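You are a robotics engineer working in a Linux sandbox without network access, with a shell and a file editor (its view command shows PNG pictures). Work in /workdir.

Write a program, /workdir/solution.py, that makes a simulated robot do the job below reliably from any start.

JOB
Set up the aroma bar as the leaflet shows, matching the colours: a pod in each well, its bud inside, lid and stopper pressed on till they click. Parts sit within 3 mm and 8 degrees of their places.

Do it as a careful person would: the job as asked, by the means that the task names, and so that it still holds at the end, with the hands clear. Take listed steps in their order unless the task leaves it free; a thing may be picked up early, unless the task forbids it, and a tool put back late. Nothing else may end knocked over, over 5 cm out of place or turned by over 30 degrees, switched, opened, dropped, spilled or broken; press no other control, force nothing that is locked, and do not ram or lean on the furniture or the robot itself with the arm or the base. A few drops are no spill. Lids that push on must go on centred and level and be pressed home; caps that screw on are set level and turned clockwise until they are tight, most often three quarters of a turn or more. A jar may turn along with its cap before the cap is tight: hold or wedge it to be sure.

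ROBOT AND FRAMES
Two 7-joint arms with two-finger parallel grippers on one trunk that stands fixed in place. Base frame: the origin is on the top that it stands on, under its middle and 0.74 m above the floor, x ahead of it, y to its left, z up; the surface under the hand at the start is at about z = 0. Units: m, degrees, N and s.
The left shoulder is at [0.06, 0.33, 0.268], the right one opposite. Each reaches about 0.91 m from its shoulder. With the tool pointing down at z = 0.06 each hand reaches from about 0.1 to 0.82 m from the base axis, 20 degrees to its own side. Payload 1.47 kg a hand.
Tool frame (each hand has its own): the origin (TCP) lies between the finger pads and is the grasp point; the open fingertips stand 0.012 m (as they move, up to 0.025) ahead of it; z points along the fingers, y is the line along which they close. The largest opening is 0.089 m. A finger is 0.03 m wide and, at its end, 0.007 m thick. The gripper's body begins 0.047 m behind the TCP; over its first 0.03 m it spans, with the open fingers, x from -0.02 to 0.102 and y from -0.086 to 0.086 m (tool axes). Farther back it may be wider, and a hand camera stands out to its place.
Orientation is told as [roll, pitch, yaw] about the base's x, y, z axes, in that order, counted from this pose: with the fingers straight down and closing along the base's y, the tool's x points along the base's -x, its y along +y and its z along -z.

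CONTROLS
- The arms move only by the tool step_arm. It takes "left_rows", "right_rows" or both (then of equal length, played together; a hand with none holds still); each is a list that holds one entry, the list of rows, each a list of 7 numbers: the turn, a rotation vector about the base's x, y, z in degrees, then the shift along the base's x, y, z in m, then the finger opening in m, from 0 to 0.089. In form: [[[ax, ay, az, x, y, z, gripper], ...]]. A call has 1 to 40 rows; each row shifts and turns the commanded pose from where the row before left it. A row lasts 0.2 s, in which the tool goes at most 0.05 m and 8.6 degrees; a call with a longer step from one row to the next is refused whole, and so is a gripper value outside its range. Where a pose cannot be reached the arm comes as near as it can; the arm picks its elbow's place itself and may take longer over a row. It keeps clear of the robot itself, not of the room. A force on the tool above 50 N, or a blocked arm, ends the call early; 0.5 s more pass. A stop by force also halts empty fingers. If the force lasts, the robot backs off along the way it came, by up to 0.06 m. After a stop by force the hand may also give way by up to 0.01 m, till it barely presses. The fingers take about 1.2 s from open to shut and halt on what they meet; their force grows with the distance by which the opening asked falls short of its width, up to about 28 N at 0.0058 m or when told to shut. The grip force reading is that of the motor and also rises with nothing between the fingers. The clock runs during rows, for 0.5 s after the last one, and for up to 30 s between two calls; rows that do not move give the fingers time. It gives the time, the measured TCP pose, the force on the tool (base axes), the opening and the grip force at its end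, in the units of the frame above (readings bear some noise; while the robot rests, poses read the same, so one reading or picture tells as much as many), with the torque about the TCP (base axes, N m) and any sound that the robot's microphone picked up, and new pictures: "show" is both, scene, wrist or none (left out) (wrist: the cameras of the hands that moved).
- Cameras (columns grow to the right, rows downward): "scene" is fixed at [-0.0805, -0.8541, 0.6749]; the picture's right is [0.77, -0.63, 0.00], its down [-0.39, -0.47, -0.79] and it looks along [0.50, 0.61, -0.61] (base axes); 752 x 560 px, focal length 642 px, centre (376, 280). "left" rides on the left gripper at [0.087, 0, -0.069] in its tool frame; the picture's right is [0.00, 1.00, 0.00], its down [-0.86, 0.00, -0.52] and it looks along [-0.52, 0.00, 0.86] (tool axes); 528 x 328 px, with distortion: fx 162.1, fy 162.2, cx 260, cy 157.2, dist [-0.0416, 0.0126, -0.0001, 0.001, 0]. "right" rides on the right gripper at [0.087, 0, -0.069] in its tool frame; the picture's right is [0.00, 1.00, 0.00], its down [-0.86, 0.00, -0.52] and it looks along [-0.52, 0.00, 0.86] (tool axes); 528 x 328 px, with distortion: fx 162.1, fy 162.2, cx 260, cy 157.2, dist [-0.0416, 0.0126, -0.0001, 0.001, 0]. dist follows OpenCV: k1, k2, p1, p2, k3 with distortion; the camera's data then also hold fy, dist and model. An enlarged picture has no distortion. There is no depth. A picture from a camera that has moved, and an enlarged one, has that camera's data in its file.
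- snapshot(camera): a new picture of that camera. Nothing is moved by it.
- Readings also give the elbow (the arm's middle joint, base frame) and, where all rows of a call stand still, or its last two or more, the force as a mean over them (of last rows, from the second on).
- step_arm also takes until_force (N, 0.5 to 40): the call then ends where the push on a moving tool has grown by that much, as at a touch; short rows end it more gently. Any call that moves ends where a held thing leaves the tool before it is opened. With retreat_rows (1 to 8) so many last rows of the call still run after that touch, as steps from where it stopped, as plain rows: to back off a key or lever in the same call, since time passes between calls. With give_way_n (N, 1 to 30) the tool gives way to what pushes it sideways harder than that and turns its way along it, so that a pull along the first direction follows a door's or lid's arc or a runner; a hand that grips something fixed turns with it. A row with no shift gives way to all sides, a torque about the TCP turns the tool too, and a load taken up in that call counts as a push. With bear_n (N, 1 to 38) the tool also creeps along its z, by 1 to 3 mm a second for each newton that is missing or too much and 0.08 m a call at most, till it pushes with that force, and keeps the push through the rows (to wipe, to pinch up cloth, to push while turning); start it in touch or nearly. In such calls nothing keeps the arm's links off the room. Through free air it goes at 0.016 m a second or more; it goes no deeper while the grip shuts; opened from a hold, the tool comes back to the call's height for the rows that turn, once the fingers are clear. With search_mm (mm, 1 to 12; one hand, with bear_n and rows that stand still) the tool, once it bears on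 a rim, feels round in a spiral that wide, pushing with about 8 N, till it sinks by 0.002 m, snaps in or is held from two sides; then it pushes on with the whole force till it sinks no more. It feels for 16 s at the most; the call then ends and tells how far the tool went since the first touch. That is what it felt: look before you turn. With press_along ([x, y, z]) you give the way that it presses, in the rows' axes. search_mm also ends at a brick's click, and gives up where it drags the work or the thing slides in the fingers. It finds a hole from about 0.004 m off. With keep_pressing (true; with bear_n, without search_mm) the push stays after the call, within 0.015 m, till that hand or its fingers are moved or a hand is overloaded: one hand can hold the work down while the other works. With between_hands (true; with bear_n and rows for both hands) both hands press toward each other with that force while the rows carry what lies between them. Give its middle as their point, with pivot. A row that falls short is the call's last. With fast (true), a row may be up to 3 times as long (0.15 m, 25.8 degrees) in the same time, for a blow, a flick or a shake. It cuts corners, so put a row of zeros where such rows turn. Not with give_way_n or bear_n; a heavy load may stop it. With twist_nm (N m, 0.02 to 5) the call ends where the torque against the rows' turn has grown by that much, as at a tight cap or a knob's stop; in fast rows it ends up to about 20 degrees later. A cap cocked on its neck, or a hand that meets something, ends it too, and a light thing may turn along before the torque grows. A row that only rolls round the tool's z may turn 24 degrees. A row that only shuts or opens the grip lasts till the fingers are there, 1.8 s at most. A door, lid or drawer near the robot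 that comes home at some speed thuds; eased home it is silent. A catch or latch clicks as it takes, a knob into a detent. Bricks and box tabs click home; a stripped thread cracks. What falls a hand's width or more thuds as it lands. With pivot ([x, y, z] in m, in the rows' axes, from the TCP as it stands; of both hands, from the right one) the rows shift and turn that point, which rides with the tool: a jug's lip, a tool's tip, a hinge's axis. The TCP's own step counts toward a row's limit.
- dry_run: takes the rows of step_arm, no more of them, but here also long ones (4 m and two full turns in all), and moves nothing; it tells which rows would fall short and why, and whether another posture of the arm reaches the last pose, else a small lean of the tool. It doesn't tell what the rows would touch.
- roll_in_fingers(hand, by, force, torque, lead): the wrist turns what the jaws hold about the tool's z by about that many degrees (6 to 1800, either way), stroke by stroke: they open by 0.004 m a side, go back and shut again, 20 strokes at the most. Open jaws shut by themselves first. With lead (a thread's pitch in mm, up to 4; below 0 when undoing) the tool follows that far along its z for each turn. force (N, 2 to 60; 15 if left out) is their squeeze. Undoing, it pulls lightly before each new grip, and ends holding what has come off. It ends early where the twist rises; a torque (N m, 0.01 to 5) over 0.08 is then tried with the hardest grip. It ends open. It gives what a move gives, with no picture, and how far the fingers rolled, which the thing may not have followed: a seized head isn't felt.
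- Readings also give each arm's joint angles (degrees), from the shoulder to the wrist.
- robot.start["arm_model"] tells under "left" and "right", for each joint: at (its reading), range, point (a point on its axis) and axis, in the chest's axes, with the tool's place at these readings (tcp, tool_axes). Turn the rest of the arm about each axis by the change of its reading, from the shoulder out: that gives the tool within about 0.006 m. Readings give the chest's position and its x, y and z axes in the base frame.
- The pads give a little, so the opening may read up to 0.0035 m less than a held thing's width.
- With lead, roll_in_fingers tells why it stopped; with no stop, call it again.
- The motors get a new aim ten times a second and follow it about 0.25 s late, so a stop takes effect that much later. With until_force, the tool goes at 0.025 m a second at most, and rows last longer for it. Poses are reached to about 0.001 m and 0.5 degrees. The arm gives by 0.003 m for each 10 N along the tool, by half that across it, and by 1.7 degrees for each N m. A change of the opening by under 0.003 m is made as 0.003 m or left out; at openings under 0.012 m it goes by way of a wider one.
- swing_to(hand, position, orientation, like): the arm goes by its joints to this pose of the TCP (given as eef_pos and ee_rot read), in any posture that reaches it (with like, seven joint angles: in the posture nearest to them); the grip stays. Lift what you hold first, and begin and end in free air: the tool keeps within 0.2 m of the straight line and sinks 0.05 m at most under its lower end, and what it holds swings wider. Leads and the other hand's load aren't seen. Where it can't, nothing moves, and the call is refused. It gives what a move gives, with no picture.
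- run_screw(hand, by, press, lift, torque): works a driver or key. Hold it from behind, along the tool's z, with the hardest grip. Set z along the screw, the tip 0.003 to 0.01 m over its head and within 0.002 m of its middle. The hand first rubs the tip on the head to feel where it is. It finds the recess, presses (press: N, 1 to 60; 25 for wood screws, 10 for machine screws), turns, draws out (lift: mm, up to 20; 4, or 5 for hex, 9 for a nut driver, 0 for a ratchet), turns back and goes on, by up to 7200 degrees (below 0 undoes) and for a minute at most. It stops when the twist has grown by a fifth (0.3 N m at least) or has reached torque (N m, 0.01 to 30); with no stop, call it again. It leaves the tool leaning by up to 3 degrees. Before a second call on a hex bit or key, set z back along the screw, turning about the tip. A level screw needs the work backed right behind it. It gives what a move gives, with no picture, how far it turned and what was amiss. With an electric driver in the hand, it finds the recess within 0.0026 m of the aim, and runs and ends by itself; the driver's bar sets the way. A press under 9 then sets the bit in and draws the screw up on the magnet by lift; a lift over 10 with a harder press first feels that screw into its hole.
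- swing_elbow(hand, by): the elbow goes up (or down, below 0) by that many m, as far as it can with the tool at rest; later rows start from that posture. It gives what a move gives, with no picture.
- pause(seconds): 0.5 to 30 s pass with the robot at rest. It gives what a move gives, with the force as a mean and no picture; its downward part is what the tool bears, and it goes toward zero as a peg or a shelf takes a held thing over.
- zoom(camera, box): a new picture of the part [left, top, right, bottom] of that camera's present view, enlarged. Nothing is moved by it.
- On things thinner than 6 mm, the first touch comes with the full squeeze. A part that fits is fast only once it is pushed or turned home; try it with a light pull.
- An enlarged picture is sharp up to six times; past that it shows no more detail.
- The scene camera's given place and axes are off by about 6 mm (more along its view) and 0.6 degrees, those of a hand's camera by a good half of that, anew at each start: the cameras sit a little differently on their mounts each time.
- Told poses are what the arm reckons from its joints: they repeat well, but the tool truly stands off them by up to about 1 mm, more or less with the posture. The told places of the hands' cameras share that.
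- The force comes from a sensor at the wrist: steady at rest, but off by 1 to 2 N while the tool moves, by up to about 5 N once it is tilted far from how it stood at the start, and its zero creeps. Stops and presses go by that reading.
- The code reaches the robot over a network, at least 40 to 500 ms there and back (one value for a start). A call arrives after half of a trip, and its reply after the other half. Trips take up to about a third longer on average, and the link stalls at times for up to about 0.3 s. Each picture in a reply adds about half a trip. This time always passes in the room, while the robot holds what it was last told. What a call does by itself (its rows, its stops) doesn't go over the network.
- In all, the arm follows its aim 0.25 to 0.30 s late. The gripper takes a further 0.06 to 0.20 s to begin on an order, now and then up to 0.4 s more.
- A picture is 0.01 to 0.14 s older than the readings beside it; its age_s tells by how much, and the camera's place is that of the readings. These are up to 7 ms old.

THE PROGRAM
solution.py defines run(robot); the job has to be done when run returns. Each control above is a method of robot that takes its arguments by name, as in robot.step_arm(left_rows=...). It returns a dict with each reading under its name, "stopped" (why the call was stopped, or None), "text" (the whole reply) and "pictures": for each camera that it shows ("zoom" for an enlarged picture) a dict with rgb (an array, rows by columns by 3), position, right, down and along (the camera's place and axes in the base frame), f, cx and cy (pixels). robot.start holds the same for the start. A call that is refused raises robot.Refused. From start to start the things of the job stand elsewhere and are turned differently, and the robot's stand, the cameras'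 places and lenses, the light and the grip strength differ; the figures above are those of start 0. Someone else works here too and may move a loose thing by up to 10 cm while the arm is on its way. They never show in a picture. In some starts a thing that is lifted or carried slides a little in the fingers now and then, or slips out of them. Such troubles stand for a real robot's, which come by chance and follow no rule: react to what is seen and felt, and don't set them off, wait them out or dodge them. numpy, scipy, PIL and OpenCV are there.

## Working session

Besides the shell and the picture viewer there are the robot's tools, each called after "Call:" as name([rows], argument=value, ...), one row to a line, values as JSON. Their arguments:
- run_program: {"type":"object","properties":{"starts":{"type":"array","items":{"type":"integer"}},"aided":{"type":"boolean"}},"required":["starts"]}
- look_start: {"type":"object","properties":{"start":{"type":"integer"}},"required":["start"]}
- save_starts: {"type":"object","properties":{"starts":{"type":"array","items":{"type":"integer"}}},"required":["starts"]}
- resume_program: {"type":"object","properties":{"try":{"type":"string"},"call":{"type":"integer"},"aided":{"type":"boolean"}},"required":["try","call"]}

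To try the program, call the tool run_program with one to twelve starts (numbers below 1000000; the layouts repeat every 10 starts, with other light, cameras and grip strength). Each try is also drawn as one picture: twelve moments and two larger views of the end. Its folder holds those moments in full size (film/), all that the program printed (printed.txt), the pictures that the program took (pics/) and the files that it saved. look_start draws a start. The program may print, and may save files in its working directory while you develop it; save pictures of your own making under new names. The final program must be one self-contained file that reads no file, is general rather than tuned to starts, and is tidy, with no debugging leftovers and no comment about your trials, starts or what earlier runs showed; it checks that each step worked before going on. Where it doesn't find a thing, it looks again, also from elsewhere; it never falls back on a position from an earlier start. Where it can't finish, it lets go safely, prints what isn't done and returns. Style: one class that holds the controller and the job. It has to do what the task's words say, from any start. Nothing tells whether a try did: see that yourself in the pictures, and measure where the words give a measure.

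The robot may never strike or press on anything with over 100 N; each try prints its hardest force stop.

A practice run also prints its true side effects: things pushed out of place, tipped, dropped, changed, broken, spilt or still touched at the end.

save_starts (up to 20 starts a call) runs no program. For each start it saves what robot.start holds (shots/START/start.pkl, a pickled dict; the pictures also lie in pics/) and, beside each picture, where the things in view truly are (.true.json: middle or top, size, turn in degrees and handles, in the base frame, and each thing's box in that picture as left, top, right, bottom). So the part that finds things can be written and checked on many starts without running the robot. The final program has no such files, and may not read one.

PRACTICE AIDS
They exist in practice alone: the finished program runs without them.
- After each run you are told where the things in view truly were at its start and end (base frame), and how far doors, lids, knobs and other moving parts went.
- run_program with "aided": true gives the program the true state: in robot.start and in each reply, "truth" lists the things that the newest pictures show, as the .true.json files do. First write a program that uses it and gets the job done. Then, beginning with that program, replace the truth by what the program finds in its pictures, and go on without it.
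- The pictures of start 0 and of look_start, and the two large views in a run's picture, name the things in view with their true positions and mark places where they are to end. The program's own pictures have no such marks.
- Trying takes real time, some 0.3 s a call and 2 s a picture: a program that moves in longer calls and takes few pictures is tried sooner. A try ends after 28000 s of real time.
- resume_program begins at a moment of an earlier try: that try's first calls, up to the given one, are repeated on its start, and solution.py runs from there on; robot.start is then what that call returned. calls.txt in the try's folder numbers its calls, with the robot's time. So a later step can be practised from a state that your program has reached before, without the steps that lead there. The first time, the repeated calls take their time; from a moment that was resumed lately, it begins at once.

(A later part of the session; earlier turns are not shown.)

```bash
cd /workdir && sed -n 520,960p core.py
```

```text
        bearing *= HANDS[hand]
        tcp = self.arms[hand].point[0] * [1, 1, 0] + self.turn(UP, bearing) @ [reach, 0, HIGH]
        return tcp, self.tool_frame(bearing + 180, pitch)

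    def park(self):
        self.travel(*self.outward_pose(self.hand, *PARKED))

    def use(self, hand):
        """Makes this the working hand, once the other is out of its way."""
        if self.hand not in (None, hand):
            self.park()
        self.hand = hand

    # ---------------------------------------------------------------- pictures

    @staticmethod
    def picture_axes(picture):
        return np.column_stack([picture["right"], picture["down"], picture["along"]])

    def look(self, point=None, radius=None):
        """An enlarged picture of the surroundings of a point, or of all that lies ahead of the fingers."""
        lens = self.lenses[self.hand]
        if point is None:
            half = lens.size / 3
            middle = np.array([lens.size[0] / 2, 0])
        else:
            tcp, frame = self.tool_pose(self.hand)
            local = lens.axes.T @ (frame.T @ (point - tcp) - lens.place)
            flat = local[:2] / local[2]
            spread = flat @ flat
            middle = lens.middle + lens.f * flat * (1 + lens.radial[0] * spread + lens.radial[1] * spread ** 2)
            half = lens.size * min(lens.f * radius * np.sqrt(1 + spread) / local[2] / lens.size[1], 0.5)
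        middle = np.clip(middle, half, lens.size - half)
        box = np.round(np.r_[middle - half, middle + half]).astype(int).tolist()
        return self.view_of(self.hand, self.robot.zoom(camera=self.hand, box=box)["pictures"]["zoom"])

    def view_of(self, hand, picture):
        rgb = cv2.GaussianBlur(np.asarray(picture["rgb"], np.float32) / 255, (0, 0), 0.7)
        return Record(hand=hand, place=np.array(picture["position"]), axes=self.picture_axes(picture),
                      f=picture["f"], middle=np.array([picture["cx"], picture["cy"]]) - 0.5,
                      size=np.array(rgb.shape[1::-1]), rgb=rgb, layers={})

    def balance_colours(self, views):
        """Takes a camera's colour cast from the nearly grey pixels of its views of the table."""
        pixels = np.vstack([view.rgb[::4, ::4].reshape(-1, 3) for view in views])
        grey = pixels[pixels.min(1) > np.maximum(0.7 * pixels.max(1), 0.1)]
        if len(grey):
            self.gains[views[0].hand] = np.median(grey[:, 1:2] / grey, 0)

    def layer(self, view, name):
        """Each pixel's hue or grain, or how much it has of a colour, of whiteness or of fine detail."""
        if name not in view.layers:
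            hue, saturation, value = cv2.split(cv2.cvtColor(view.rgb * self.gains[view.hand], cv2.COLOR_RGB2HSV))
            if name == "white":
                layer = np.log(value * (1 - saturation) + 0.05)
            elif name == "hue":
                layer = hue
            elif name == "grain":
                layer = np.log((cv2.GaussianBlur(value, (0, 0), 1.5) + 0.05) / (cv2.GaussianBlur(value, (0, 0), 6) + 0.05))
            elif name == "detail":
                layer = cv2.morphologyEx(np.log(value + 0.1), cv2.MORPH_GRADIENT, np.ones((3, 3), np.uint8))
            else:
                middle, width, weight = HUES[name]
                off = np.abs((hue - middle + 180) % 360 - 180)
                layer = np.clip(3 * (1 - off / width), 0, 1) * weight * saturation * value / (value + 0.06)
            view.layers[name] = layer.astype(np.float32)
        return view.layers[name]

    def camera(self, view):
        """Place and axes of the camera that took a view, its mounting error allowed for."""
        error = self.mount_error[view.hand]
        return view.place + view.axes @ error[:3], view.axes @ cv2.Rodrigues(error[3:])[0]

    def project(self, view, points):
        """Pixels of points, and whether each lies in the picture."""
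        place, axes = self.camera(view)
        local = (points - place) @ axes
        pixels = view.middle + view.f * local[..., :2] / np.maximum(local[..., 2:], 0.01)
        return pixels, (local[..., 2] > 0.01) & ((pixels >= 0) & (pixels <= view.size - 1)).all(-1)

    def sample(self, view, name, points):
        """A layer's values at points of the room; NaN outside the picture."""
        pixels, seen = self.project(view, points)
        index = np.rint(pixels * seen[..., None]).astype(np.int32)
        return np.where(seen, self.layer(view, name)[index[..., 1], index[..., 0]], np.nan)

    # ---------------------------------------------------------------- fitting outlines

    def pieces(self, part, eye):
        """Convex pieces that, painted in turn, show a part's colour to an eye at this place in its frame.

        Each is its points, how much of the colour behind shows through it, and how much it adds.
        """
        if part.kind == "label":
            corners = np.array([(x, y, 0) for x, y in product((-1, 1), repeat=2)]) * [*LABEL_HALF, 0]
            return [(corners + [WELLS[part.colour], LABEL_Y, PLINTH_TOP], 0, 1)]
        pieces = [(self.rings(profile), 0, 1) for profile in part.shape.outline]
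        if part.kind == "lid":
            pieces.append((self.rings([(LID_WINDOW, part.shape.half if eye[2] > 0 else LID_UNDERSIDE)]), 0.1, 0))
        if part.kind == "pod" and eye[2] > POD_GLASS[0][1]:
            pieces.append((self.rings(POD_GLASS), 0.4, 0))
            if eye[2] > part.shape.half:
                mirrored = 0.7 * self.unit(eye)[2] ** 4
                pieces.append((self.rings([(POD_BORE, part.shape.half)]), (1 - mirrored) / 0.4, mirrored))
        return pieces

    def paint(self, view, part, centre, frame):
        """How a part should look: a patch of the picture, its corner, and each piece's outline (room, picture)."""
        eye = (view.place - centre) @ frame
        pieces, outlines = self.pieces(part, eye), []
        for points, _, _ in pieces:
            points = points @ frame.T + centre
            pixels = self.project(view, points)[0].astype(np.float32)
            hull = cv2.convexHull(pixels, returnPoints=False)[:, 0]
            outlines.append((points[hull], pixels[hull]))
        rim = int(np.clip(0.005 * view.f / np.linalg.norm(eye), 3, 40))
        pixels = np.vstack([pixels for _, pixels in outlines])
        low = np.clip(pixels.min(0) - rim, 0, view.size - 1).astype(int)
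        high = np.clip(pixels.max(0) + rim + 1, low + 1, view.size).astype(int)
        patch = np.zeros((high - low)[::-1], np.float32)
        for (_, kept, added), (_, pixels) in zip(pieces, outlines):
            polygon = np.rint((pixels - low) * 8).astype(np.int32)
            inside = cv2.fillConvexPoly(np.zeros(patch.shape, np.uint8), polygon, 1, shift=3) > 0
            patch[inside] = patch[inside] * kept + added
        return Record(patch=patch, low=low, high=high, rim=rim, outlines=outlines)

    @staticmethod
    def drop(image, spots, normals):
        """How much an image's value falls across each spot, going along its normal."""
        before, after = (cv2.remap(image, (spots + way * normals).astype(np.float32), None, cv2.INTER_LINEAR,
                                   borderMode=cv2.BORDER_REPLICATE) for way in (-1.5, 1.5))
        return before - after

    def edges(self, view, part, centre, frame, span):
        """Looks across a part's expected edges, up to span either way, for where the colour changes.

        Gives points on the edges, the direction in the room that moves each across its edge, how
        far along that the edge was seen, and how clear it is (0 to 1).
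        """
        place, axes = self.camera(view)
        painted = self.paint(view, part, centre, frame)
        scale = view.f / max((painted.outlines[0][0].mean(0) - place) @ axes[:, 2], 0.02)
        points, normals = [], []
        for corners, pixels in painted.outlines:
            sides = np.roll(pixels, -1, 0) - pixels
            run = np.r_[0, np.cumsum(np.linalg.norm(sides, axis=1) + 1e-6)]
            count = int(np.clip(run[-1] / scale / 0.0015, 12, 72))
            at = np.interp((np.arange(count) + 0.5) / count * run[-1], run, np.arange(len(run)))
            side, share = at.astype(int), at[:, None] % 1
            points.append(corners[side] * (1 - share) + np.roll(corners, -1, 0)[side] * share)
            normals.append(self.unit(sides[side] @ [[0, -1], [1, 0]]))
        points, normals = np.vstack(points), np.vstack(normals)
        spots, seen = self.project(view, points)
        expected = self.drop(painted.patch, spots[:, None] - painted.low, normals[:, None])
        seen &= np.abs(expected[:, 0]) > 0.3
        normals *= np.sign(expected)
        steps = np.linspace(-1, 1, 33) * (span * scale + 2)
        drop = self.drop(self.layer(view, part.layer), spots[:, None] + steps[:, None] * normals[:, None], normals[:, None])
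        drop = np.maximum(drop, 0)
        peak = np.argmax(drop * (1 - 0.6 * np.linspace(-1, 1, 33) ** 2), 1)
        near = drop ** 4 * (np.abs(steps - steps[peak, None]) < 2.5) + 1e-12
        offsets = (near * steps).sum(1) / near.sum(1) * ((points - place) @ axes[:, 2]) / view.f
        across = np.c_[normals, -(normals * (spots - view.middle)).sum(1) / view.f] @ axes.T
        clarity = np.clip((drop[np.arange(len(peak)), peak] / np.maximum(np.abs(expected[:, 0]), 0.5) - 0.05) / 0.08, 0, 1)
        return [values[seen] for values in (points, across, offsets, clarity)]

    def fit(self, views, parts, centre, frame, slack, spans=SPANS, calibrate=False):
        """Fits the edges of parts that share one pose to views.

        slack is how far the pose may be off: along x, y, z (m) and about x, y, z (degrees). With
        calibrate, the working hand's camera mounting is fitted too. Gives middle, frame and, for
        each view, the share of the outline that lies on an edge.
        """
        prior = np.r_[slack[:3], np.radians(slack[3:]), [0.004] * 3, [0.008] * 3] * np.repeat([1, calibrate], 6)
        prior = 1 / np.maximum(prior, 1e-7) ** 2
        roughness = 0.0015 if parts[0].kind == "bud" else 0.0004
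        moved = np.r_[np.zeros(6), self.mount_error[self.hand] if calibrate else np.zeros(6)]
        for span in spans:
            slopes, misses, clarities, limits = [], [], [], []
            for view in views:
                place, axes = self.camera(view)
                edges = [self.edges(view, part, centre, frame, span) for part in parts]
                points, across, miss, clarity = map(np.concatenate, zip(*edges))
                slopes.append(np.c_[across, np.cross(points - centre, across),
                                    -across @ axes, -np.cross(points - place, across) @ axes])
                misses.append(miss)
                clarities.append(clarity)
                limits.append(roughness + 0.7 * np.linalg.norm(centre - place) / view.f)
            slope, miss, clarity = np.vstack(slopes), np.concatenate(misses), np.concatenate(clarities)
            step = np.zeros(12)
            for width in (span, span / 2, span / 4):
                weight = clarity / (1 + ((miss - slope @ step) / max(width, roughness)) ** 2) ** 2 / 0.001 ** 2
                step = np.linalg.solve(slope.T * weight @ slope + np.diag(prior),
                                       slope.T @ (weight * miss) - prior * moved)
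            moved += step
            centre, frame = centre + step[:3], cv2.Rodrigues(step[3:6])[0] @ frame
            if calibrate:
                self.mount_error[self.hand] = moved[6:].copy()
        shares = [np.sum(clarity * np.exp(-0.5 * ((miss - slope @ step) / limit) ** 2)) / max(len(miss), 20)
                  for slope, miss, clarity, limit in zip(slopes, misses, clarities, limits)]
        return centre, frame, np.array(shares)

    def overlap(self, view, part, centre, frame):
        """How well a part's colour fills its shape and stays out of the surroundings (0 to 1)."""
        painted = self.paint(view, part, centre, frame)
        (left, top), (right, bottom), patch = painted.low, painted.high, painted.patch
        if patch.max() < 0.9:
            return 0.0
        own, kindred = (self.layer(view, name)[top:bottom, left:right] for name in (part.layer, part.colour))
        around = cv2.distanceTransform((patch == 0).astype(np.uint8), cv2.DIST_L2, 3) <= painted.rim
        full = max(np.percentile(own[patch > 0.9], 60), 0.25)
        seen = np.clip(1.4 * np.where(patch > 0, own, np.maximum(own, kindred)) / full - 0.2, 0, 1) * around
        cut_off = min(1.3 * np.count_nonzero(patch) / (cv2.contourArea(painted.outlines[0][1]) + 1), 1)
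        return cut_off * np.minimum(seen, patch).sum() / np.maximum(seen, patch).sum()

    # ---------------------------------------------------------------- finding things

    def probes(self, name, inset):
        """Pairs of points on a flat thing, as (layer, points where it is high, points where it is low)."""
        def border(x, y, z=0.0):
            long, short = np.linspace(-0.85, 0.85, 6), (-0.6, 0.0, 0.6)
            spots = [(t, s) for s in (-1, 1) for t in long] + [(s, t) for s in (-1, 1) for t in short]
            return np.c_[np.array(spots) * [x, y], np.full(len(spots), z)], np.c_[np.trunc(spots), np.zeros(len(spots))]

        if name == "plinth":
            pairs = []
            for colour, x in WELLS.items():
                label, out = border(*LABEL_HALF)
                label, out = label[::2] + [x, LABEL_Y, PLINTH_TOP], out[::2]
                well = [self.rings([(radius, PLINTH_TOP)], 4) @ self.turn(UP, 45) + [x, WELL_Y, 0]
                        for radius in (0.018, 0.045)]
                pairs.append((colour, np.vstack([label - 0.003 * out, well[0]]), np.vstack([label + 0.004 * out, well[1]])))
            return pairs
        if name == "leaflet":
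            lean = self.turn([1, 0, 0], 90 - LEAFLET_LEAN)
            edge, out = border(LEAFLET_HALF, LEAFLET_FACE / 2)
            edge, out = (edge + [0, LEAFLET_FACE / 2, 0]) @ lean.T, out @ lean.T
            return [("white", edge - inset * out, edge + inset * out)]
        x, y, z = SLABS[name]
        edge, out = border(x, y, 2 * z)
        if name == "dish":
            return [("detail", edge - 0.002 * out, edge + 0.012 * out)]
        return [("wood", edge - inset * out, edge + (inset + 0.004) * out)]

    def find_flat(self, name, views, spots, yaws):
        """The pose (x, y, yaw) of the plinth, dish, block or leaflet that fits best, and its score."""
        def scores(poses, inset):
            frames, total, seen = self.turn(UP, poses[:, 2]).transpose(0, 2, 1), 0.0, 0.0
            origins = (poses * [1, 1, 0])[:, None]
            pairs = self.probes(name, inset)
            for layer, high, low in pairs:
                high, low = high @ frames + origins, low @ frames + origins
                for view in views:
                    contrast = np.clip((self.sample(view, layer, high) - self.sample(view, layer, low)) / 0.3, -1, 1)
                    total = total + np.nansum(contrast, 1) / contrast.shape[1] / len(pairs)
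                    seen = seen + np.isfinite(contrast).mean(1) / len(pairs)
            return total / (seen + 0.15 * len(views))

        poses = np.array([(x, y, yaw) for (x, y), yaw in product(spots, yaws)])
        rough = np.concatenate([scores(chunk, 0.02) for chunk in np.array_split(poses, len(poses) // 4000 + 1)])
        poses = poses[np.argsort(-rough)[:24]]
        moves = np.array(list(product((0, -1, 1), repeat=3))) * [1, 1, 350]
        for step in (0.012, 0.008, 0.006, 0.004, 0.003, 0.002, 0.001):
            trials = poses[:, None] + moves * step
            score = scores(trials.reshape(-1, 3), max(1.3 * step, 0.005)).reshape(len(poses), -1)
            poses = trials[np.arange(len(poses)), score.argmax(1)]
        return poses[score.max(1).argmax()], score.max()

    @staticmethod
    def grid(middle, half, step):
        """Spots (x, y) in a rectangle."""
        xs, ys = (np.arange(-h, h + step / 2, step) for h in np.broadcast_to(half, 2))
        return np.array(list(product(xs, ys))) + middle[:2]

    def fit_plinth(self, views, pose, calibrate=False):
        """The plinth's pose fitted to its labels, and the share of their outlines seen in each view."""
        spans = (0.008, 0.006, 0.004, 0.003, 0.002, 0.0015)
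        centre, frame, shares = self.fit(views, list(self.labels.values()), pose * [1, 1, 0], self.turn(UP, pose[2]),
                                         (0.02, 0.02, 0, 0, 0, 10), spans, calibrate)
        return np.append(centre[:2], pose[2] + self.heading_of(self.turn(UP, -pose[2]) @ frame[:, 0])), shares

    def track_plinth(self):
        """Finds the plinth again, from where the hand is or else from above, and tells whether either has moved."""
        old, labels = self.flats["plinth"], self.on_flat("plinth", [0, -0.02, PLINTH_TOP])
        view = self.look(labels, 0.13)
        pose, (share,) = self.fit_plinth([view], old)
        moved = self.apart(pose, old) + 0.1 * abs(np.radians(pose[2] - old[2]))
        trust = share * self.unit(view.place - labels)[2]
        if moved < 0.006 - 0.003 * trust and share > 0.2:
            self.flats["plinth"] = old + 0.6 * trust ** 2 * (pose - old)
            return False
        if trust < 0.45:
            choice = self.viewpoint(self.hand, labels, 15, 0.22)
            if choice:
                self.travel(*choice.poses[0])
            views = [self.look(labels, 0.25)]
            pose, _ = self.find_flat("plinth", views, self.grid(old, 0.13, 0.01), old[2] + np.arange(-45, 46, 5))
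            pose, (share,) = self.fit_plinth(views, pose)
            if share < 0.3:
                raise RuntimeError("the plinth is not where it was")
        self.flats["plinth"] = pose
        return True

    def blobs(self, views, layer, smallest, largest, height):
        """Places where a patch of one colour and of about this size is seen, those that most views agree on first."""
        rays = []
        for view in views:
            place, axes = self.camera(view)
            mask = (cv2.blur(self.layer(view, layer), (3, 3)) > 0.17).astype(np.uint8)
            for contour in cv2.findContours(mask, cv2.RETR_EXTERNAL, cv2.CHAIN_APPROX_SIMPLE)[0]:
                middle, sides, _ = cv2.minAreaRect(contour)
                way = axes @ np.append((middle - view.middle) / view.f, 1)
                depth = (height - place[2]) / min(way[2], -0.1)
                if min(sides) > 3 and smallest < max(sides) * depth / view.f < largest:
                    rays.append((view, place, self.unit(way), place + depth * way))
        places = [ray[3] for ray in rays]
        for (view_a, a, along_a, _), (view_b, b, along_b, _) in combinations(rays, 2):
            if view_a is not view_b and along_a @ along_b < 0.98:
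                s, t = np.linalg.lstsq(np.c_[along_a, -along_b], b - a, rcond=None)[0]
                on_a, on_b = a + s * along_a, b + t * along_b
                if np.linalg.norm(on_a - on_b) < 0.015 and -0.015 < on_a[2] < 0.1:
                    places.append((on_a + on_b) / 2)
        misses = np.array([np.linalg.norm(np.cross(places - place, way), axis=1) for _, place, way, _ in rays])
        votes, found = np.exp(-(misses / 0.01) ** 2) * (misses < 0.015), []
        while votes.any():
            best = votes.sum(0).argmax()
            reach = min(self.apart(places[best], arm.point[0]) for arm in self.arms.values())
            if reach < 0.9 and places[best][0] > TABLE[0, 0] - TABLE[1, 0] - 0.03:
                found.append(Record(centre=places[best], votes=votes[:, best].sum()))
            votes[votes[:, best] > 0] = 0
        return found

    def support_gap(self, part, centre, axis):
        """How far a part in this pose would hang over (or sink into) the surface under it."""
        levels = [0.0]
        for middle, frame, half in self.solids(part):
            level = middle[2] + (half[-1] if abs(frame[2, 2]) > 0.7 else half[0])
            if level < centre[2] and self.distance(np.append(centre[:2], middle[2]), [(middle, frame, half)]) < 0:
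                levels.append(level)
        return centre[2] - self.rest_height(part, axis) - max(levels)

    def match(self, part, views, centre, axis, slack, spans=SPANS):
        """A part's pose fitted from a guess, with a score from 0 to 1."""
        centre, frame, shares = self.fit(views, [part], centre, self.frame_of(axis), slack, spans)
        scores = [np.sqrt(share * self.overlap(view, part, centre, frame)) for view, share in zip(views, shares)]
        return Record(centre=centre, axis=frame[:, 2], score=np.mean(scores))

    def settle(self, part, views, pose):
        """The pose made level and set on its support, if it is close to that and fits as well so."""
        tilt = 90 * np.round(self.tilt_of(pose.axis) / 90)
        axis = self.axis_of(self.heading_of(pose.axis), tilt)
        gap = self.support_gap(part, pose.centre, axis)
        if abs(tilt - self.tilt_of(pose.axis)) < 25 and abs(gap) < 0.006:
            rested = self.match(part, views, pose.centre - gap * UP, axis, (0.01, 0.01, 0, 0, 0, 20))
            if rested.score > pose.score - 0.08:
                return Record(centre=rested.centre, axis=rested.axis, score=max(rested.score, pose.score))
        doubt = min(abs(self.support_gap(part, pose.centre, pose.axis)) * 15, 0.1)
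        sunk = max(0, self.rest_height(part, pose.axis) - pose.centre[2] - 0.005)
        return Record(centre=pose.centre, axis=pose.axis, score=pose.score - 0.02 - doubt - 15 * sunk)

    def stray_colour(self, view, part):
        """Each pixel's evidence for a part: high where its colour shows and no other known thing accounts for it."""
        known, covered = np.zeros((2, *view.rgb.shape[:2]), np.uint8)
        things = [(other, pose.centre, self.frame_of(pose.axis)) for other, pose in self.known_poses(part)]
        things[:0] = [(self.labels[part.colour], self.on_flat("plinth", [0, 0, 0]), self.turn(UP, self.flats["plinth"][2])),
                      (self.wells[part.colour], self.seat_of(self.sibling(part, "pod")).centre, np.eye(3))]
        for thing, centre, frame in things:
            for index, (_, pixels) in enumerate(self.paint(view, thing, centre, frame).outlines):
                polygon = np.rint(pixels).astype(np.int32)
                cv2.fillConvexPoly(covered, polygon, int(thing.kind in KINDS))
                if thing.colour == part.colour:
                    is_window = (thing.kind, index) == ("lid", 1)
                    cv2.fillConvexPoly(known, polygon, int(not is_window))
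        known = cv2.dilate(known, np.ones((3, 3), np.uint8))
        return np.where(self.layer(view, part.layer) > 0.35, 1 - 0.75 * known, 0.6 * covered - 1)

    def strays(self, part, views):
        """The spot (in a list) near its place where a dropped part seems to lie against other things of its colour."""
        seat = self.seat_of(part).centre
        views = [view for view in views if self.project(view, seat + self.rings([(0, 0), (0.06, 0)], 8))[1].any()]
        if not (part.handled and views):
            return []
        spots, levels = np.pad(self.grid(seat, 0.09, 0.003), ((0, 0), (0, 1))), np.arange(0, 0.09, 0.002)
        solid = self.distance(spots[:, None] + np.outer(levels, UP), self.solids(part)) < 0.0005
        spots[:, 2] = (solid * levels).max(1) + min(part.shape.half, 0.01)
        radii = np.interp((0.4, 0.8), (0, 1), (LID_WINDOW * (part.kind == "lid"), part.shape.radius))
        points = spots[:, None] + self.rings(product(radii, (-0.003, 0.003)), 10)
        for view in views:
            view.layers["stray"] = self.stray_colour(view, part)
        scores = np.average([np.nan_to_num(self.sample(view, "stray", points)).mean(1) for view in views], 0,
                            [self.unit(view.place - seat)[2] ** 6 for view in views])
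        return [spots[scores.argmax()]] if scores.max() > 0.3 else []

    def guesses(self, part, views):
        """For each patch of a part's colour and size: its middle for each way up that the part may lie."""
        shape = part.shape
        coloured = np.mean([shape.outline[0][0][1], shape.outline[0][-1][1]])
        size = 2 * max(shape.radius, shape.half)
        headings = np.arange(0, 180 if part.kind == "bud" else 360, 45.0)
        axes = [UP, -UP, *self.turn(UP, headings)[:, :, 0]]
        spots = [blob.centre for blob in self.blobs(views, part.layer, 0.55 * size, 1.9 * size, 0.012)
                 if not self.is_print(blob.centre)]
        return [[(spot - coloured * axis, axis) for axis in axes] for spot in self.strays(part, views) + spots]

    def close_fits(self, part, views):
        """The poses that a loose part may have in close views, whichever way up it lies."""
        found = []
        resting = [(pose.centre, way * pose.axis) for pose in self.sightings(part, views)[:2] for way in (1, -1)]
        for guesses in filter(None, [resting] + self.guesses(part, views)[:3]):
            poses = [self.match(part, views, centre, axis, (0.02, 0.02, 0.02, 15, 15, 30)) for centre, axis in guesses]
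            least = max(max(pose.score for pose in poses) - 0.15, 0.3)
            found += [self.settle(part, views, pose) for pose in poses if pose.score > least]
        return [Record(**vars(pose), seated=False) for pose in found
                if pose.score > (0.48 if self.is_at_plinth(pose.centre) else 0.52) and not self.is_print(pose.centre)]

    def find_part(self, part, views):
        """The best fitting pose of a loose part where its look-alike does not fit better; None if it is unseen."""
        rivals = self.close_fits(self.sibling(part, LOOK_ALIKES[part.kind]), views)
        found = [pose for pose in self.close_fits(part, views) if not any(
            rival.score > pose.score and self.apart(rival.centre, pose.centre) < part.shape.radius for rival in rivals)]
        return max(found, key=lambda pose: pose.score, default=None)

    def sightings(self, part, views):
        """Resting poses that a part seems to have in distant views, each judged on its own."""
        found = []
        for guesses in self.guesses(part, views)[:10]:
            spot = guesses[0][0]
            showing = sorted((view for view in views if self.project(view, spot)[1]),
                             key=lambda view: np.linalg.norm(view.place - spot))[:5]
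            wanted, poses = (len(showing) + 1) // 2, []
            for centre, axis in guesses[:1] + guesses[2:6] if part.kind not in CLICKING else guesses[:1]:
                centre = centre - self.support_gap(part, centre, axis) * UP
                fits = [self.match(part, [view], centre, axis, (0.008, 0.008, 0, 0, 0, 30), (0.009, 0.005, 0.002))
                        for view in showing if self.overlap(view, part, centre, self.frame_of(axis)) > 0.1]
                fits = sorted(fits, key=lambda fit: -fit.score)[:wanted]
                if fits:
                    score = sum(fit.score * abs(fit.axis @ fits[0].axis) for fit in fits) / (wanted + 0.2)
                    poses.append(Record(centre=np.mean([fit.centre for fit in fits], 0), axis=fits[0].axis,
                                        score=score - abs(self.tilt_of(axis) - part.shape.tilt) / 600))
            found += sorted(poses, key=lambda pose: -pose.score)[:1]
        return sorted((pose for pose in found if pose.score > 0.3), key=lambda pose: -pose.score)
```

```bash
cd /workdir && sed -n 960,1290p core.py
```

```text
        return sorted((pose for pose in found if pose.score > 0.3), key=lambda pose: -pose.score)

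    def is_print(self, spot):
        """Whether a patch of colour there is a picture on the leaflet, or a well or label of the plinth."""
        x, y, z = self.in_flat("leaflet", spot)
        if abs(x) < LEAFLET_HALF and z * np.tan(np.radians(LEAFLET_LEAN)) - 0.006 < y < 0.3:
            return True
        return self.is_at_plinth(spot) and z < PLINTH_TOP + 0.004

    def survey(self, sought=None):
        """Looks the whole table over from above with both hands and maps what is on it."""
        views = []
        for hand in sorted(HANDS, key=lambda hand: hand != self.hand):
            self.use(hand)
            self.rise()
            self.set_opening(0.014)
            for lookout in LOOKOUTS:
                self.travel(*self.outward_pose(self.hand, *lookout))
                views.append(self.look())
            self.balance_colours(views[-len(LOOKOUTS):][:3])
        self.map_flats(views)
        self.use(min(HANDS, key=lambda hand: np.linalg.norm(self.flats["plinth"][:2] - self.arms[hand].point[0, :2])))
        self.calibrate()
        loose = [part for part in self.parts if not part.placed]
        claimed = self.gather_leads(views, loose)
        for part in loose:
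            if part is not sought:
                part.pose = claimed.get(part.name, part.pose)
        self.map_rest(views)

    def map_flats(self, views):
        """Finds the plinth and the leaflet in distant views."""
        middles = [blob.centre[:2] for blob in self.blobs(views, "orange", 0.03, 0.15, PLINTH_TOP)[:12]]
        spots = np.vstack([self.grid(middle, 0.04, 0.02) for middle in middles] or [self.grid(*TABLE, 0.025)])
        for name, spots, yaws in (("plinth", spots, np.arange(0, 360, 8)),
                                  ("leaflet", self.grid(*TABLE, 0.025), np.arange(-200, 21, 8))):
            pose, score = self.find_flat(name, views, spots, yaws)
            if score > 0.15:
                self.flats[name] = pose
            elif name not in self.flats:
                raise RuntimeError(f"the {name} was not found")

    def gather_leads(self, views, parts):
        """Lists for each of these parts where it may be, best first.

        Gives, by name, each part's best place among those that no other part of its colour fits better.
        """
        claims, claimed = [], {part.name: part.pose for part in self.parts if part.pose and not part.placed}
        for part in parts:
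            claimed.pop(part.name, None)
            part.leads = self.sightings(part, views)
            for pose in part.leads:
                pose.score -= 0.1 * sum(self.apart(pose.centre, spot) < 0.02 for spot in part.missed_at)
                pose.score += 0.15 * bool(part.pose and self.apart(pose.centre, part.pose.centre) < 0.12)
                claims.append((part, pose))
        for part, pose in sorted(claims, key=lambda claim: -claim[1].score - 10 * claim[0].shape.radius):
            rivals = [other for other in self.parts if other.colour == part.colour and other.name in claimed]
            if any(self.apart(pose.centre, claimed[other.name].centre) < 0.85 * (other.shape.radius + part.shape.radius)
                   for other in rivals):
                pose.score -= 0.4
            else:
                claimed.setdefault(part.name, pose)
        for part in parts:
            part.leads.sort(key=lambda pose: -pose.score)
        return claimed

    def map_rest(self, views):
        """Finds the block, the dish and whatever else the fingers have to keep clear of."""
        buds = [part.pose.centre for part in self.parts if part.kind == "bud" and part.pose and not part.placed]
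        near = self.flats.get("dish", np.median(buds or [TABLE[0]], 0))
        for name, spots, step in (("block", self.grid(*TABLE, 0.025), 20), ("dish", self.grid(near, 0.1, 0.008), 6)):
            pose, score = self.find_flat(name, views, spots, np.arange(0, 180, step))
            if score > 0.1:
                self.flats[name] = pose
        self.clutter = []
        for colour in WELLS:
            for blob in self.blobs(views, colour, 0.04, 0.13, 0.03):
                foot = np.append(blob.centre[:2], 0.003)
                if blob.votes > 1.3 and self.distance(foot, self.solids()) > 0.02 and not self.is_print(foot):
                    self.clutter.append(foot[:2])
        if self.table is None:
            known = [part.pose.centre[:2] for part in self.parts if part.pose]
            known += [pose[:2] for pose in self.flats.values()] + [arm.point[0, :2] for arm in self.arms.values()]
            self.table = cv2.convexHull(np.array(known, np.float32))

    def viewpoint(self, hand, point, angle, height, yaws=YAWS, part=None, first=None):
        """The cheapest pose that shows a point from about this angle off the vertical, or None.

        After a first viewpoint, it is one with enough parallax, and turned alike if possible.
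        """
        lens, best = self.lenses[hand], None
        radius = part.shape.radius + 0.004 if part else 0.02
        start = 1.5 * (radius + max(POD_RIM - point[2], 0) * (point[2] > PLINTH_TOP + 0.01))
        yaws, slants, extras = np.array(list(product(yaws, (0, -14, 14), (0, 0.06)))).T
        for pitch in (0, 15, -15, 30, -30):
            frames = self.tool_frame(yaws, pitch)
            low = self.lifted(np.tile(point, (len(yaws), 1)), frames, self.hand_balls(FULL_OPENING), height)
            sights = frames @ self.turn([0, 1, 0], -np.clip(angle + slants + pitch, 0, 56 if first else 38)) @ UP
            rise = low[:, 2] + extras + (frames @ lens.place)[:, 2] - point[2]
            tcps = point + sights * (rise / sights[:, 2])[:, None] - frames @ lens.place
            line = point - sights[:, None] * np.linspace(start, 0.2, 18)[:, None]
            gap = self.distance(line, self.solids(part) + self.robot_solids()).min(1)
            hidden, cramped = np.clip(1 - gap / radius, 0, 2), np.maximum(self.arms[hand].point[0, 0] - tcps[:, 0], 0)
            cost = 5 * hidden + 30 * cramped + abs(pitch) / 10 + np.abs(slants) / 5 + 50 * extras
            if first:
                cost += np.where(sights @ first.sight < 0.96, np.linalg.norm(frames - first.poses[0][1], axis=(1, 2)), np.inf)
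            choice = self.best_choice(hand, [(tcps, frames, FULL_OPENING, None)], first and first.joints, cost)
            if choice:
                choice.sight = sights[choice.index]
                best = self.cheapest([best, choice])
            if best and best.cost < 2:
                break
        return best

    def fit_mount(self, views):
        """Fits the plinth and the working hand's camera mounting to views; tells whether all of them agree.

        Each view on its own shows the plinth shifted by the camera's offset, which gives a first guess.
        """
        old = self.flats["plinth"]
        self.mount_error[self.hand] = error = np.zeros(6)
        rough, _ = self.find_flat("plinth", views[-1:], self.grid(old, 0.12, 0.01), old[2] + np.arange(-40, 41, 5))
        seen = np.array([self.find_flat("plinth", [view], self.grid(rough, 0.03, 0.01), rough[2:])[0] for view in views])
        slopes = np.array([view.axes[:2, :2] for view in views])
        slope, miss = np.vstack(slopes.mean(0) - slopes), (seen - seen.mean(0))[:, :2].ravel()
        error[:2] = np.linalg.solve(slope.T @ slope + 0.1 * np.eye(2), slope.T @ miss)
        pose, shares = self.fit_plinth(views, seen.mean(0) + [*slopes.mean(0) @ error[:2], 0], calibrate=True)
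        self.flats["plinth"] = pose if shares.min() > 0.45 else rough
        return shares.min() > 0.45

    def calibrate(self):
        """Finds how the working hand's camera sits on its mount, from views of the plinth from all sides."""
        if self.hand in self.calibrated:
            return
        self.set_opening(FULL_OPENING)
        for _ in range(3):
            labels = [self.on_flat("plinth", [x, LABEL_Y, PLINTH_TOP]) for x in WELLS.values()]
            outward = self.heading_of(labels[1] - self.arms[self.hand].point[0]) + 180
            views = []
            for turned, height in ((-120, 0.1), (-40, 0.17), (40, 0.09), (120, 0.15)):
                yaws = outward + turned + np.array([0.0, -15, 15, -30, 30])
                choices = (self.viewpoint(self.hand, labels[index], 18, height, yaws) for index in (1, 0, 2))
                if choice := next(filter(None, choices), None):
                    with suppress(*self.troubles):
                        self.travel(*choice.poses[0])
                        views.append(self.look(labels[1], 0.12))
            if len(views) > 1 and self.fit_mount(views):
                break
            self.mount_error[self.hand] = np.zeros(6)
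        self.calibrated.add(self.hand)

    def inspect(self, part, angles, height, radius, preferred=None):
        """Two views, at these angles off the vertical, of the surroundings of where a part is thought to be."""
        for _ in range(5):
            pairs = []
            for hand in HANDS:
                first = self.viewpoint(hand, part.pose.centre, angles[0], height, part=part)
                second = first and self.viewpoint(hand, part.pose.centre, angles[1], height, part=part, first=first)
                if second:
                    pairs.append(Record(hand=hand, poses=first.poses + second.poses,
                                        cost=first.cost + second.cost + 3 * (hand != preferred)))
            pair = self.cheapest(pairs)
            if not pair:
                break
            with suppress(*self.troubles):
                self.hover(pair, FULL_OPENING)
                view = self.look(part.pose.centre, radius)
                self.travel(*pair.poses[1])
                return [view, self.look(part.pose.centre, radius)]
        return []

    def is_near_seat(self, part):
        return self.apart(part.pose.centre, self.seat_of(part).centre) < 0.025

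    def pod_in_well(self, part, views):
        """The pose of a pod in its well, level or caught on the edge; None if the well is empty."""
        seat = self.seat_of(part).centre
        sunk = Record(**dict(vars(part), shape=Record(half=part.shape.half, outline=[SUNK_FOOT])))
        empty = self.match(self.wells[part.colour], views, seat, UP, (0.001, 0.001, 0.002, 0, 0, 0))
        level = self.match(sunk, views, seat, UP, (0.001, 0.001, 0, 0, 0, 0), SPANS[1:])
        caught = [self.match(part, views, seat + 0.0004 * tilt * UP, self.axis_of(heading, tilt),
                             (0.003, 0.003, 0, 0, 0, 15), SPANS[1:]) for heading, tilt in product(YAWS[::3], (12, 17))]
        pose = max([level] + caught, key=lambda pose: pose.score)
        pose.seated = pose is level
        return pose if pose.score > max(empty.score - 0.08, 0.45) else None

    def cap_on_seat(self, part, views):
        """The pose of a lid or stopper that is seen at its place, and whether it is centred and level there."""
        seat = self.seat_of(part).centre
        pose = self.match(part, views, seat + 0.001 * UP, UP, (0.004, 0.004, 0.004, 20, 20, 0))
        pose.seated = (self.apart(pose.centre, seat) < 0.003 and abs(pose.centre[2] - seat[2]) < 0.0038
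                       and part.shape.radius * np.hypot(*pose.axis[:2]) < 0.002)
        return pose if pose.score > (0.45 if pose.seated else 0.55) else None

    def bud_in_pod(self, part, views):
        """Where a bud is inside its pod, and whether it lies low enough for the lid; None if the pod is empty.

        The bud differs from the pod's floor in hue; its height is where its grain matches in both views.
        """
        flat = self.grid(np.zeros(2), 0.021, 0.0005).reshape(85, 85, 2)
        points = np.dstack([flat, np.zeros(flat.shape[:2])]) + self.seat_of(part).centre
        inside = np.linalg.norm(flat, axis=2) < 0.0205
        pod_hue, bud_hue = HUES[part.colour][0], HUES[part.layer][0]
        hue = ((self.sample(views[0], "hue", points) - pod_hue + 180) % 360 - 180) * np.sign(bud_hue - pod_hue)
        hue = cv2.medianBlur(np.nan_to_num(hue).astype(np.float32), 5)
        floor, bud = np.percentile(hue[inside], (25, 88))
        patch = cv2.morphologyEx((inside & (hue > (floor + bud) / 2)).astype(np.uint8), cv2.MORPH_OPEN, np.ones((7, 7))) > 0
        if bud - floor < 4.5 or patch.sum() < 400:
            return None
        sight, rises = self.camera(views[0])[0] - points, np.arange(0, 0.032, 0.001)
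        levels = points + np.multiply.outer(rises, sight / sight[..., 2:])
        first = np.nan_to_num(self.sample(views[0], "grain", points)) * patch
        second = np.nan_to_num(self.sample(views[1], "grain", levels)) * patch
        both, one, other = (gaussian_filter(a * b, (0, 8, 8)) for a, b in
                            ((first, second), (first[None], first), (second, second)))
        likeness = (both / np.sqrt(one * other + 1e-12))[:, patch]
        sure = likeness.max(0) >= np.percentile(likeness.max(0), 30)
        top = points[patch].mean(0) + np.percentile(rises[likeness.argmax(0)][sure], 75) * UP
        return Record(centre=top - 0.014 * UP, axis=UP, seated=top[2] < BUD_ROOM)

    def close_look(self, part):
        """The exact pose of a part, and whether that is its place; None if it is not about where it is thought to be."""
        near_seat = self.is_near_seat(part)
        in_pod = near_seat and part.kind == "bud"
        move = None if near_seat else self.plan_to_seat(part, part.pose)
        if near_seat:
            part.pose = self.seat_of(part)
        views = self.inspect(part, (0, 18) if in_pod else (8, 42), 0.06, part.shape.radius + 0.03, move and move.hand)
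        if not views:
            return None
        if not near_seat:
            return self.find_part(part, views)
        pose = {"pod": self.pod_in_well, "bud": self.bud_in_pod}.get(part.kind, self.cap_on_seat)(part, views)
        if pose and pose.seated:
            return pose
        if self.track_plinth():
            return None
        return pose if pose or in_pod else self.find_part(part, views)

    def places_to_look(self, part):
        """Where a part was last seen, what looks like it round there, its own place, and what looks like it anywhere."""
        if part.pose:
            yield part.pose
            self.gather_leads(self.inspect(part, (0, 24), 0.2, 0.22), [part])
            yield from part.leads[:2]
        if part.handled:
            yield self.seat_of(part)
        self.survey(part)
        yield from part.leads[:4]

    def locate(self, part):
        """Finds a part's exact pose and tells whether it sits in its place."""
        last = part.pose
        for guess in self.places_to_look(part):
            try:
                part.pose = guess
                pose = self.close_look(part)
            finally:
                part.pose = last
            if pose:
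                part.pose = pose
                self.clutter = [spot for spot in self.clutter if self.apart(spot, pose.centre) > 0.03]
                return pose.seated
            part.missed_at.append(guess.centre)
        raise RuntimeError("it was not found")

    # ---------------------------------------------------------------- planning grips

    def grip_spot(self, part, axis, limits, bias):
        """Where in the tool frame a part's middle is best held, or None.

        axis is the part's axis in the tool frame. Each limit is the upward direction in that frame
        and how far below the part's middle the fingertips' corners may then reach. bias moves the
        part toward one edge of the pads.
        """
        spots = self.grid(np.zeros(2), 0.025, 0.0005)
        spots = np.c_[spots[:, 0], np.zeros(len(spots)), spots[:, 1]]
        for up, reach in limits:
            spots = spots[FINGER_HALF_WIDTH * abs(up[0]) + part.shape.radius * abs(up[1]) + spots @ up <= reach + 1e-6]
        if not len(spots):
            return None
        wall = spots[:, None] + np.linspace(*part.shape.wall, 25)[:, None] * axis
        inside = np.minimum(FINGER_HALF_WIDTH - np.abs(wall[..., 0]), np.minimum(-wall[..., 2], 0.034 + wall[..., 2]))
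        hold = np.sqrt(np.clip(inside / 0.008, 0, 1)).mean(1)
        best = np.argmax(hold - (100 if bias else 3) * np.abs(spots[:, 0] - bias))
        return spots[best] + self.tip_length(2 * part.shape.radius) * UP if hold[best] > 0.15 else None

    def put_choice(self, hand, grip, goal, start=None, yaws=YAWS, extra=0.0):
        """The best turn about the vertical for setting a part's middle at a goal.

        A grip is a part, its middle and axis in the tool frame, and the tool frame for setting it down.
        """
        part, stages = grip.part, []
        for grip in [grip] + self.righting_grip(part, grip.frame @ grip.axis):
            frames = self.turn(UP, yaws) @ grip.frame
            tcps = goal - frames @ grip.centre
            opening = 2 * part.shape.radius + 0.01
            balls = np.vstack([self.hand_balls(opening), self.part_balls(part, grip)])
            stages += [(self.lifted(tcps, frames, balls, 0.045), frames, opening, part),
                       (tcps + 0.004 * UP, frames, opening, part)]
        return self.best_choice(hand, stages, start, extra)

    def approaches(self, axis, tilt):
        """Ways to take a part and turn its axis to this tilt: (cost, tool frames to take it, to set it down)."""
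        change, heading = tilt - self.tilt_of(axis), self.heading_of(axis)
        sizes = (0, 10, 20, 30) if abs(change) < 20 else np.array([0.39, 0.33, 0.45]) * change
        for rank, size in enumerate(sizes):
            for pitch in {size, -size}:
                if abs(change) < 20 and abs(axis[2]) > 0.95:
                    set_down = self.tool_frame(YAWS, pitch)
                    yield 1.2 * rank, self.turn(self.frame_of(axis)[:, 1], -change) @ set_down, set_down
                    continue
                for way in (1, -1):
                    yaws = heading + 90 - 90 * way + (YAWS if abs(axis[2]) > 0.998 else np.zeros(1))
                    if abs(pitch - way * change) < 72:
                        yield 1.2 * rank, self.tool_frame(yaws, pitch - way * change), self.tool_frame(yaws, pitch)

    def plan_move(self, part, pose, tilt, reach, goals, skew=0):
        """The cheapest grip with which a hand can take a part and set it, with its axis at this tilt, on a goal.

        goals gives each hand's possible places for the part's middle. Slanted or lopsided grips
        count for more with a bud, as it falls level only out of an upright, centred one. With skew,
        a small part is taken as if it lay turned by so much.
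        """
        shape, best = part.shape, None
        pose = Record(centre=pose.centre, axis=self.turn(UP, skew) @ pose.axis)
        wider = 2 * (shape.half - shape.radius) * abs(np.sin(np.radians(skew)))
        for (cost, frames, set_down), bias, play in product(self.approaches(pose.axis, tilt),
                                                            (0, 0.008, -0.008), (0.016, 0.008)):
            cost = (cost + 2.0 * bool(bias)) * (4 if part.kind == "bud" else 1) + 2.0 * (play < 0.01)
            if best and cost + 1.0 > best.cost:
```

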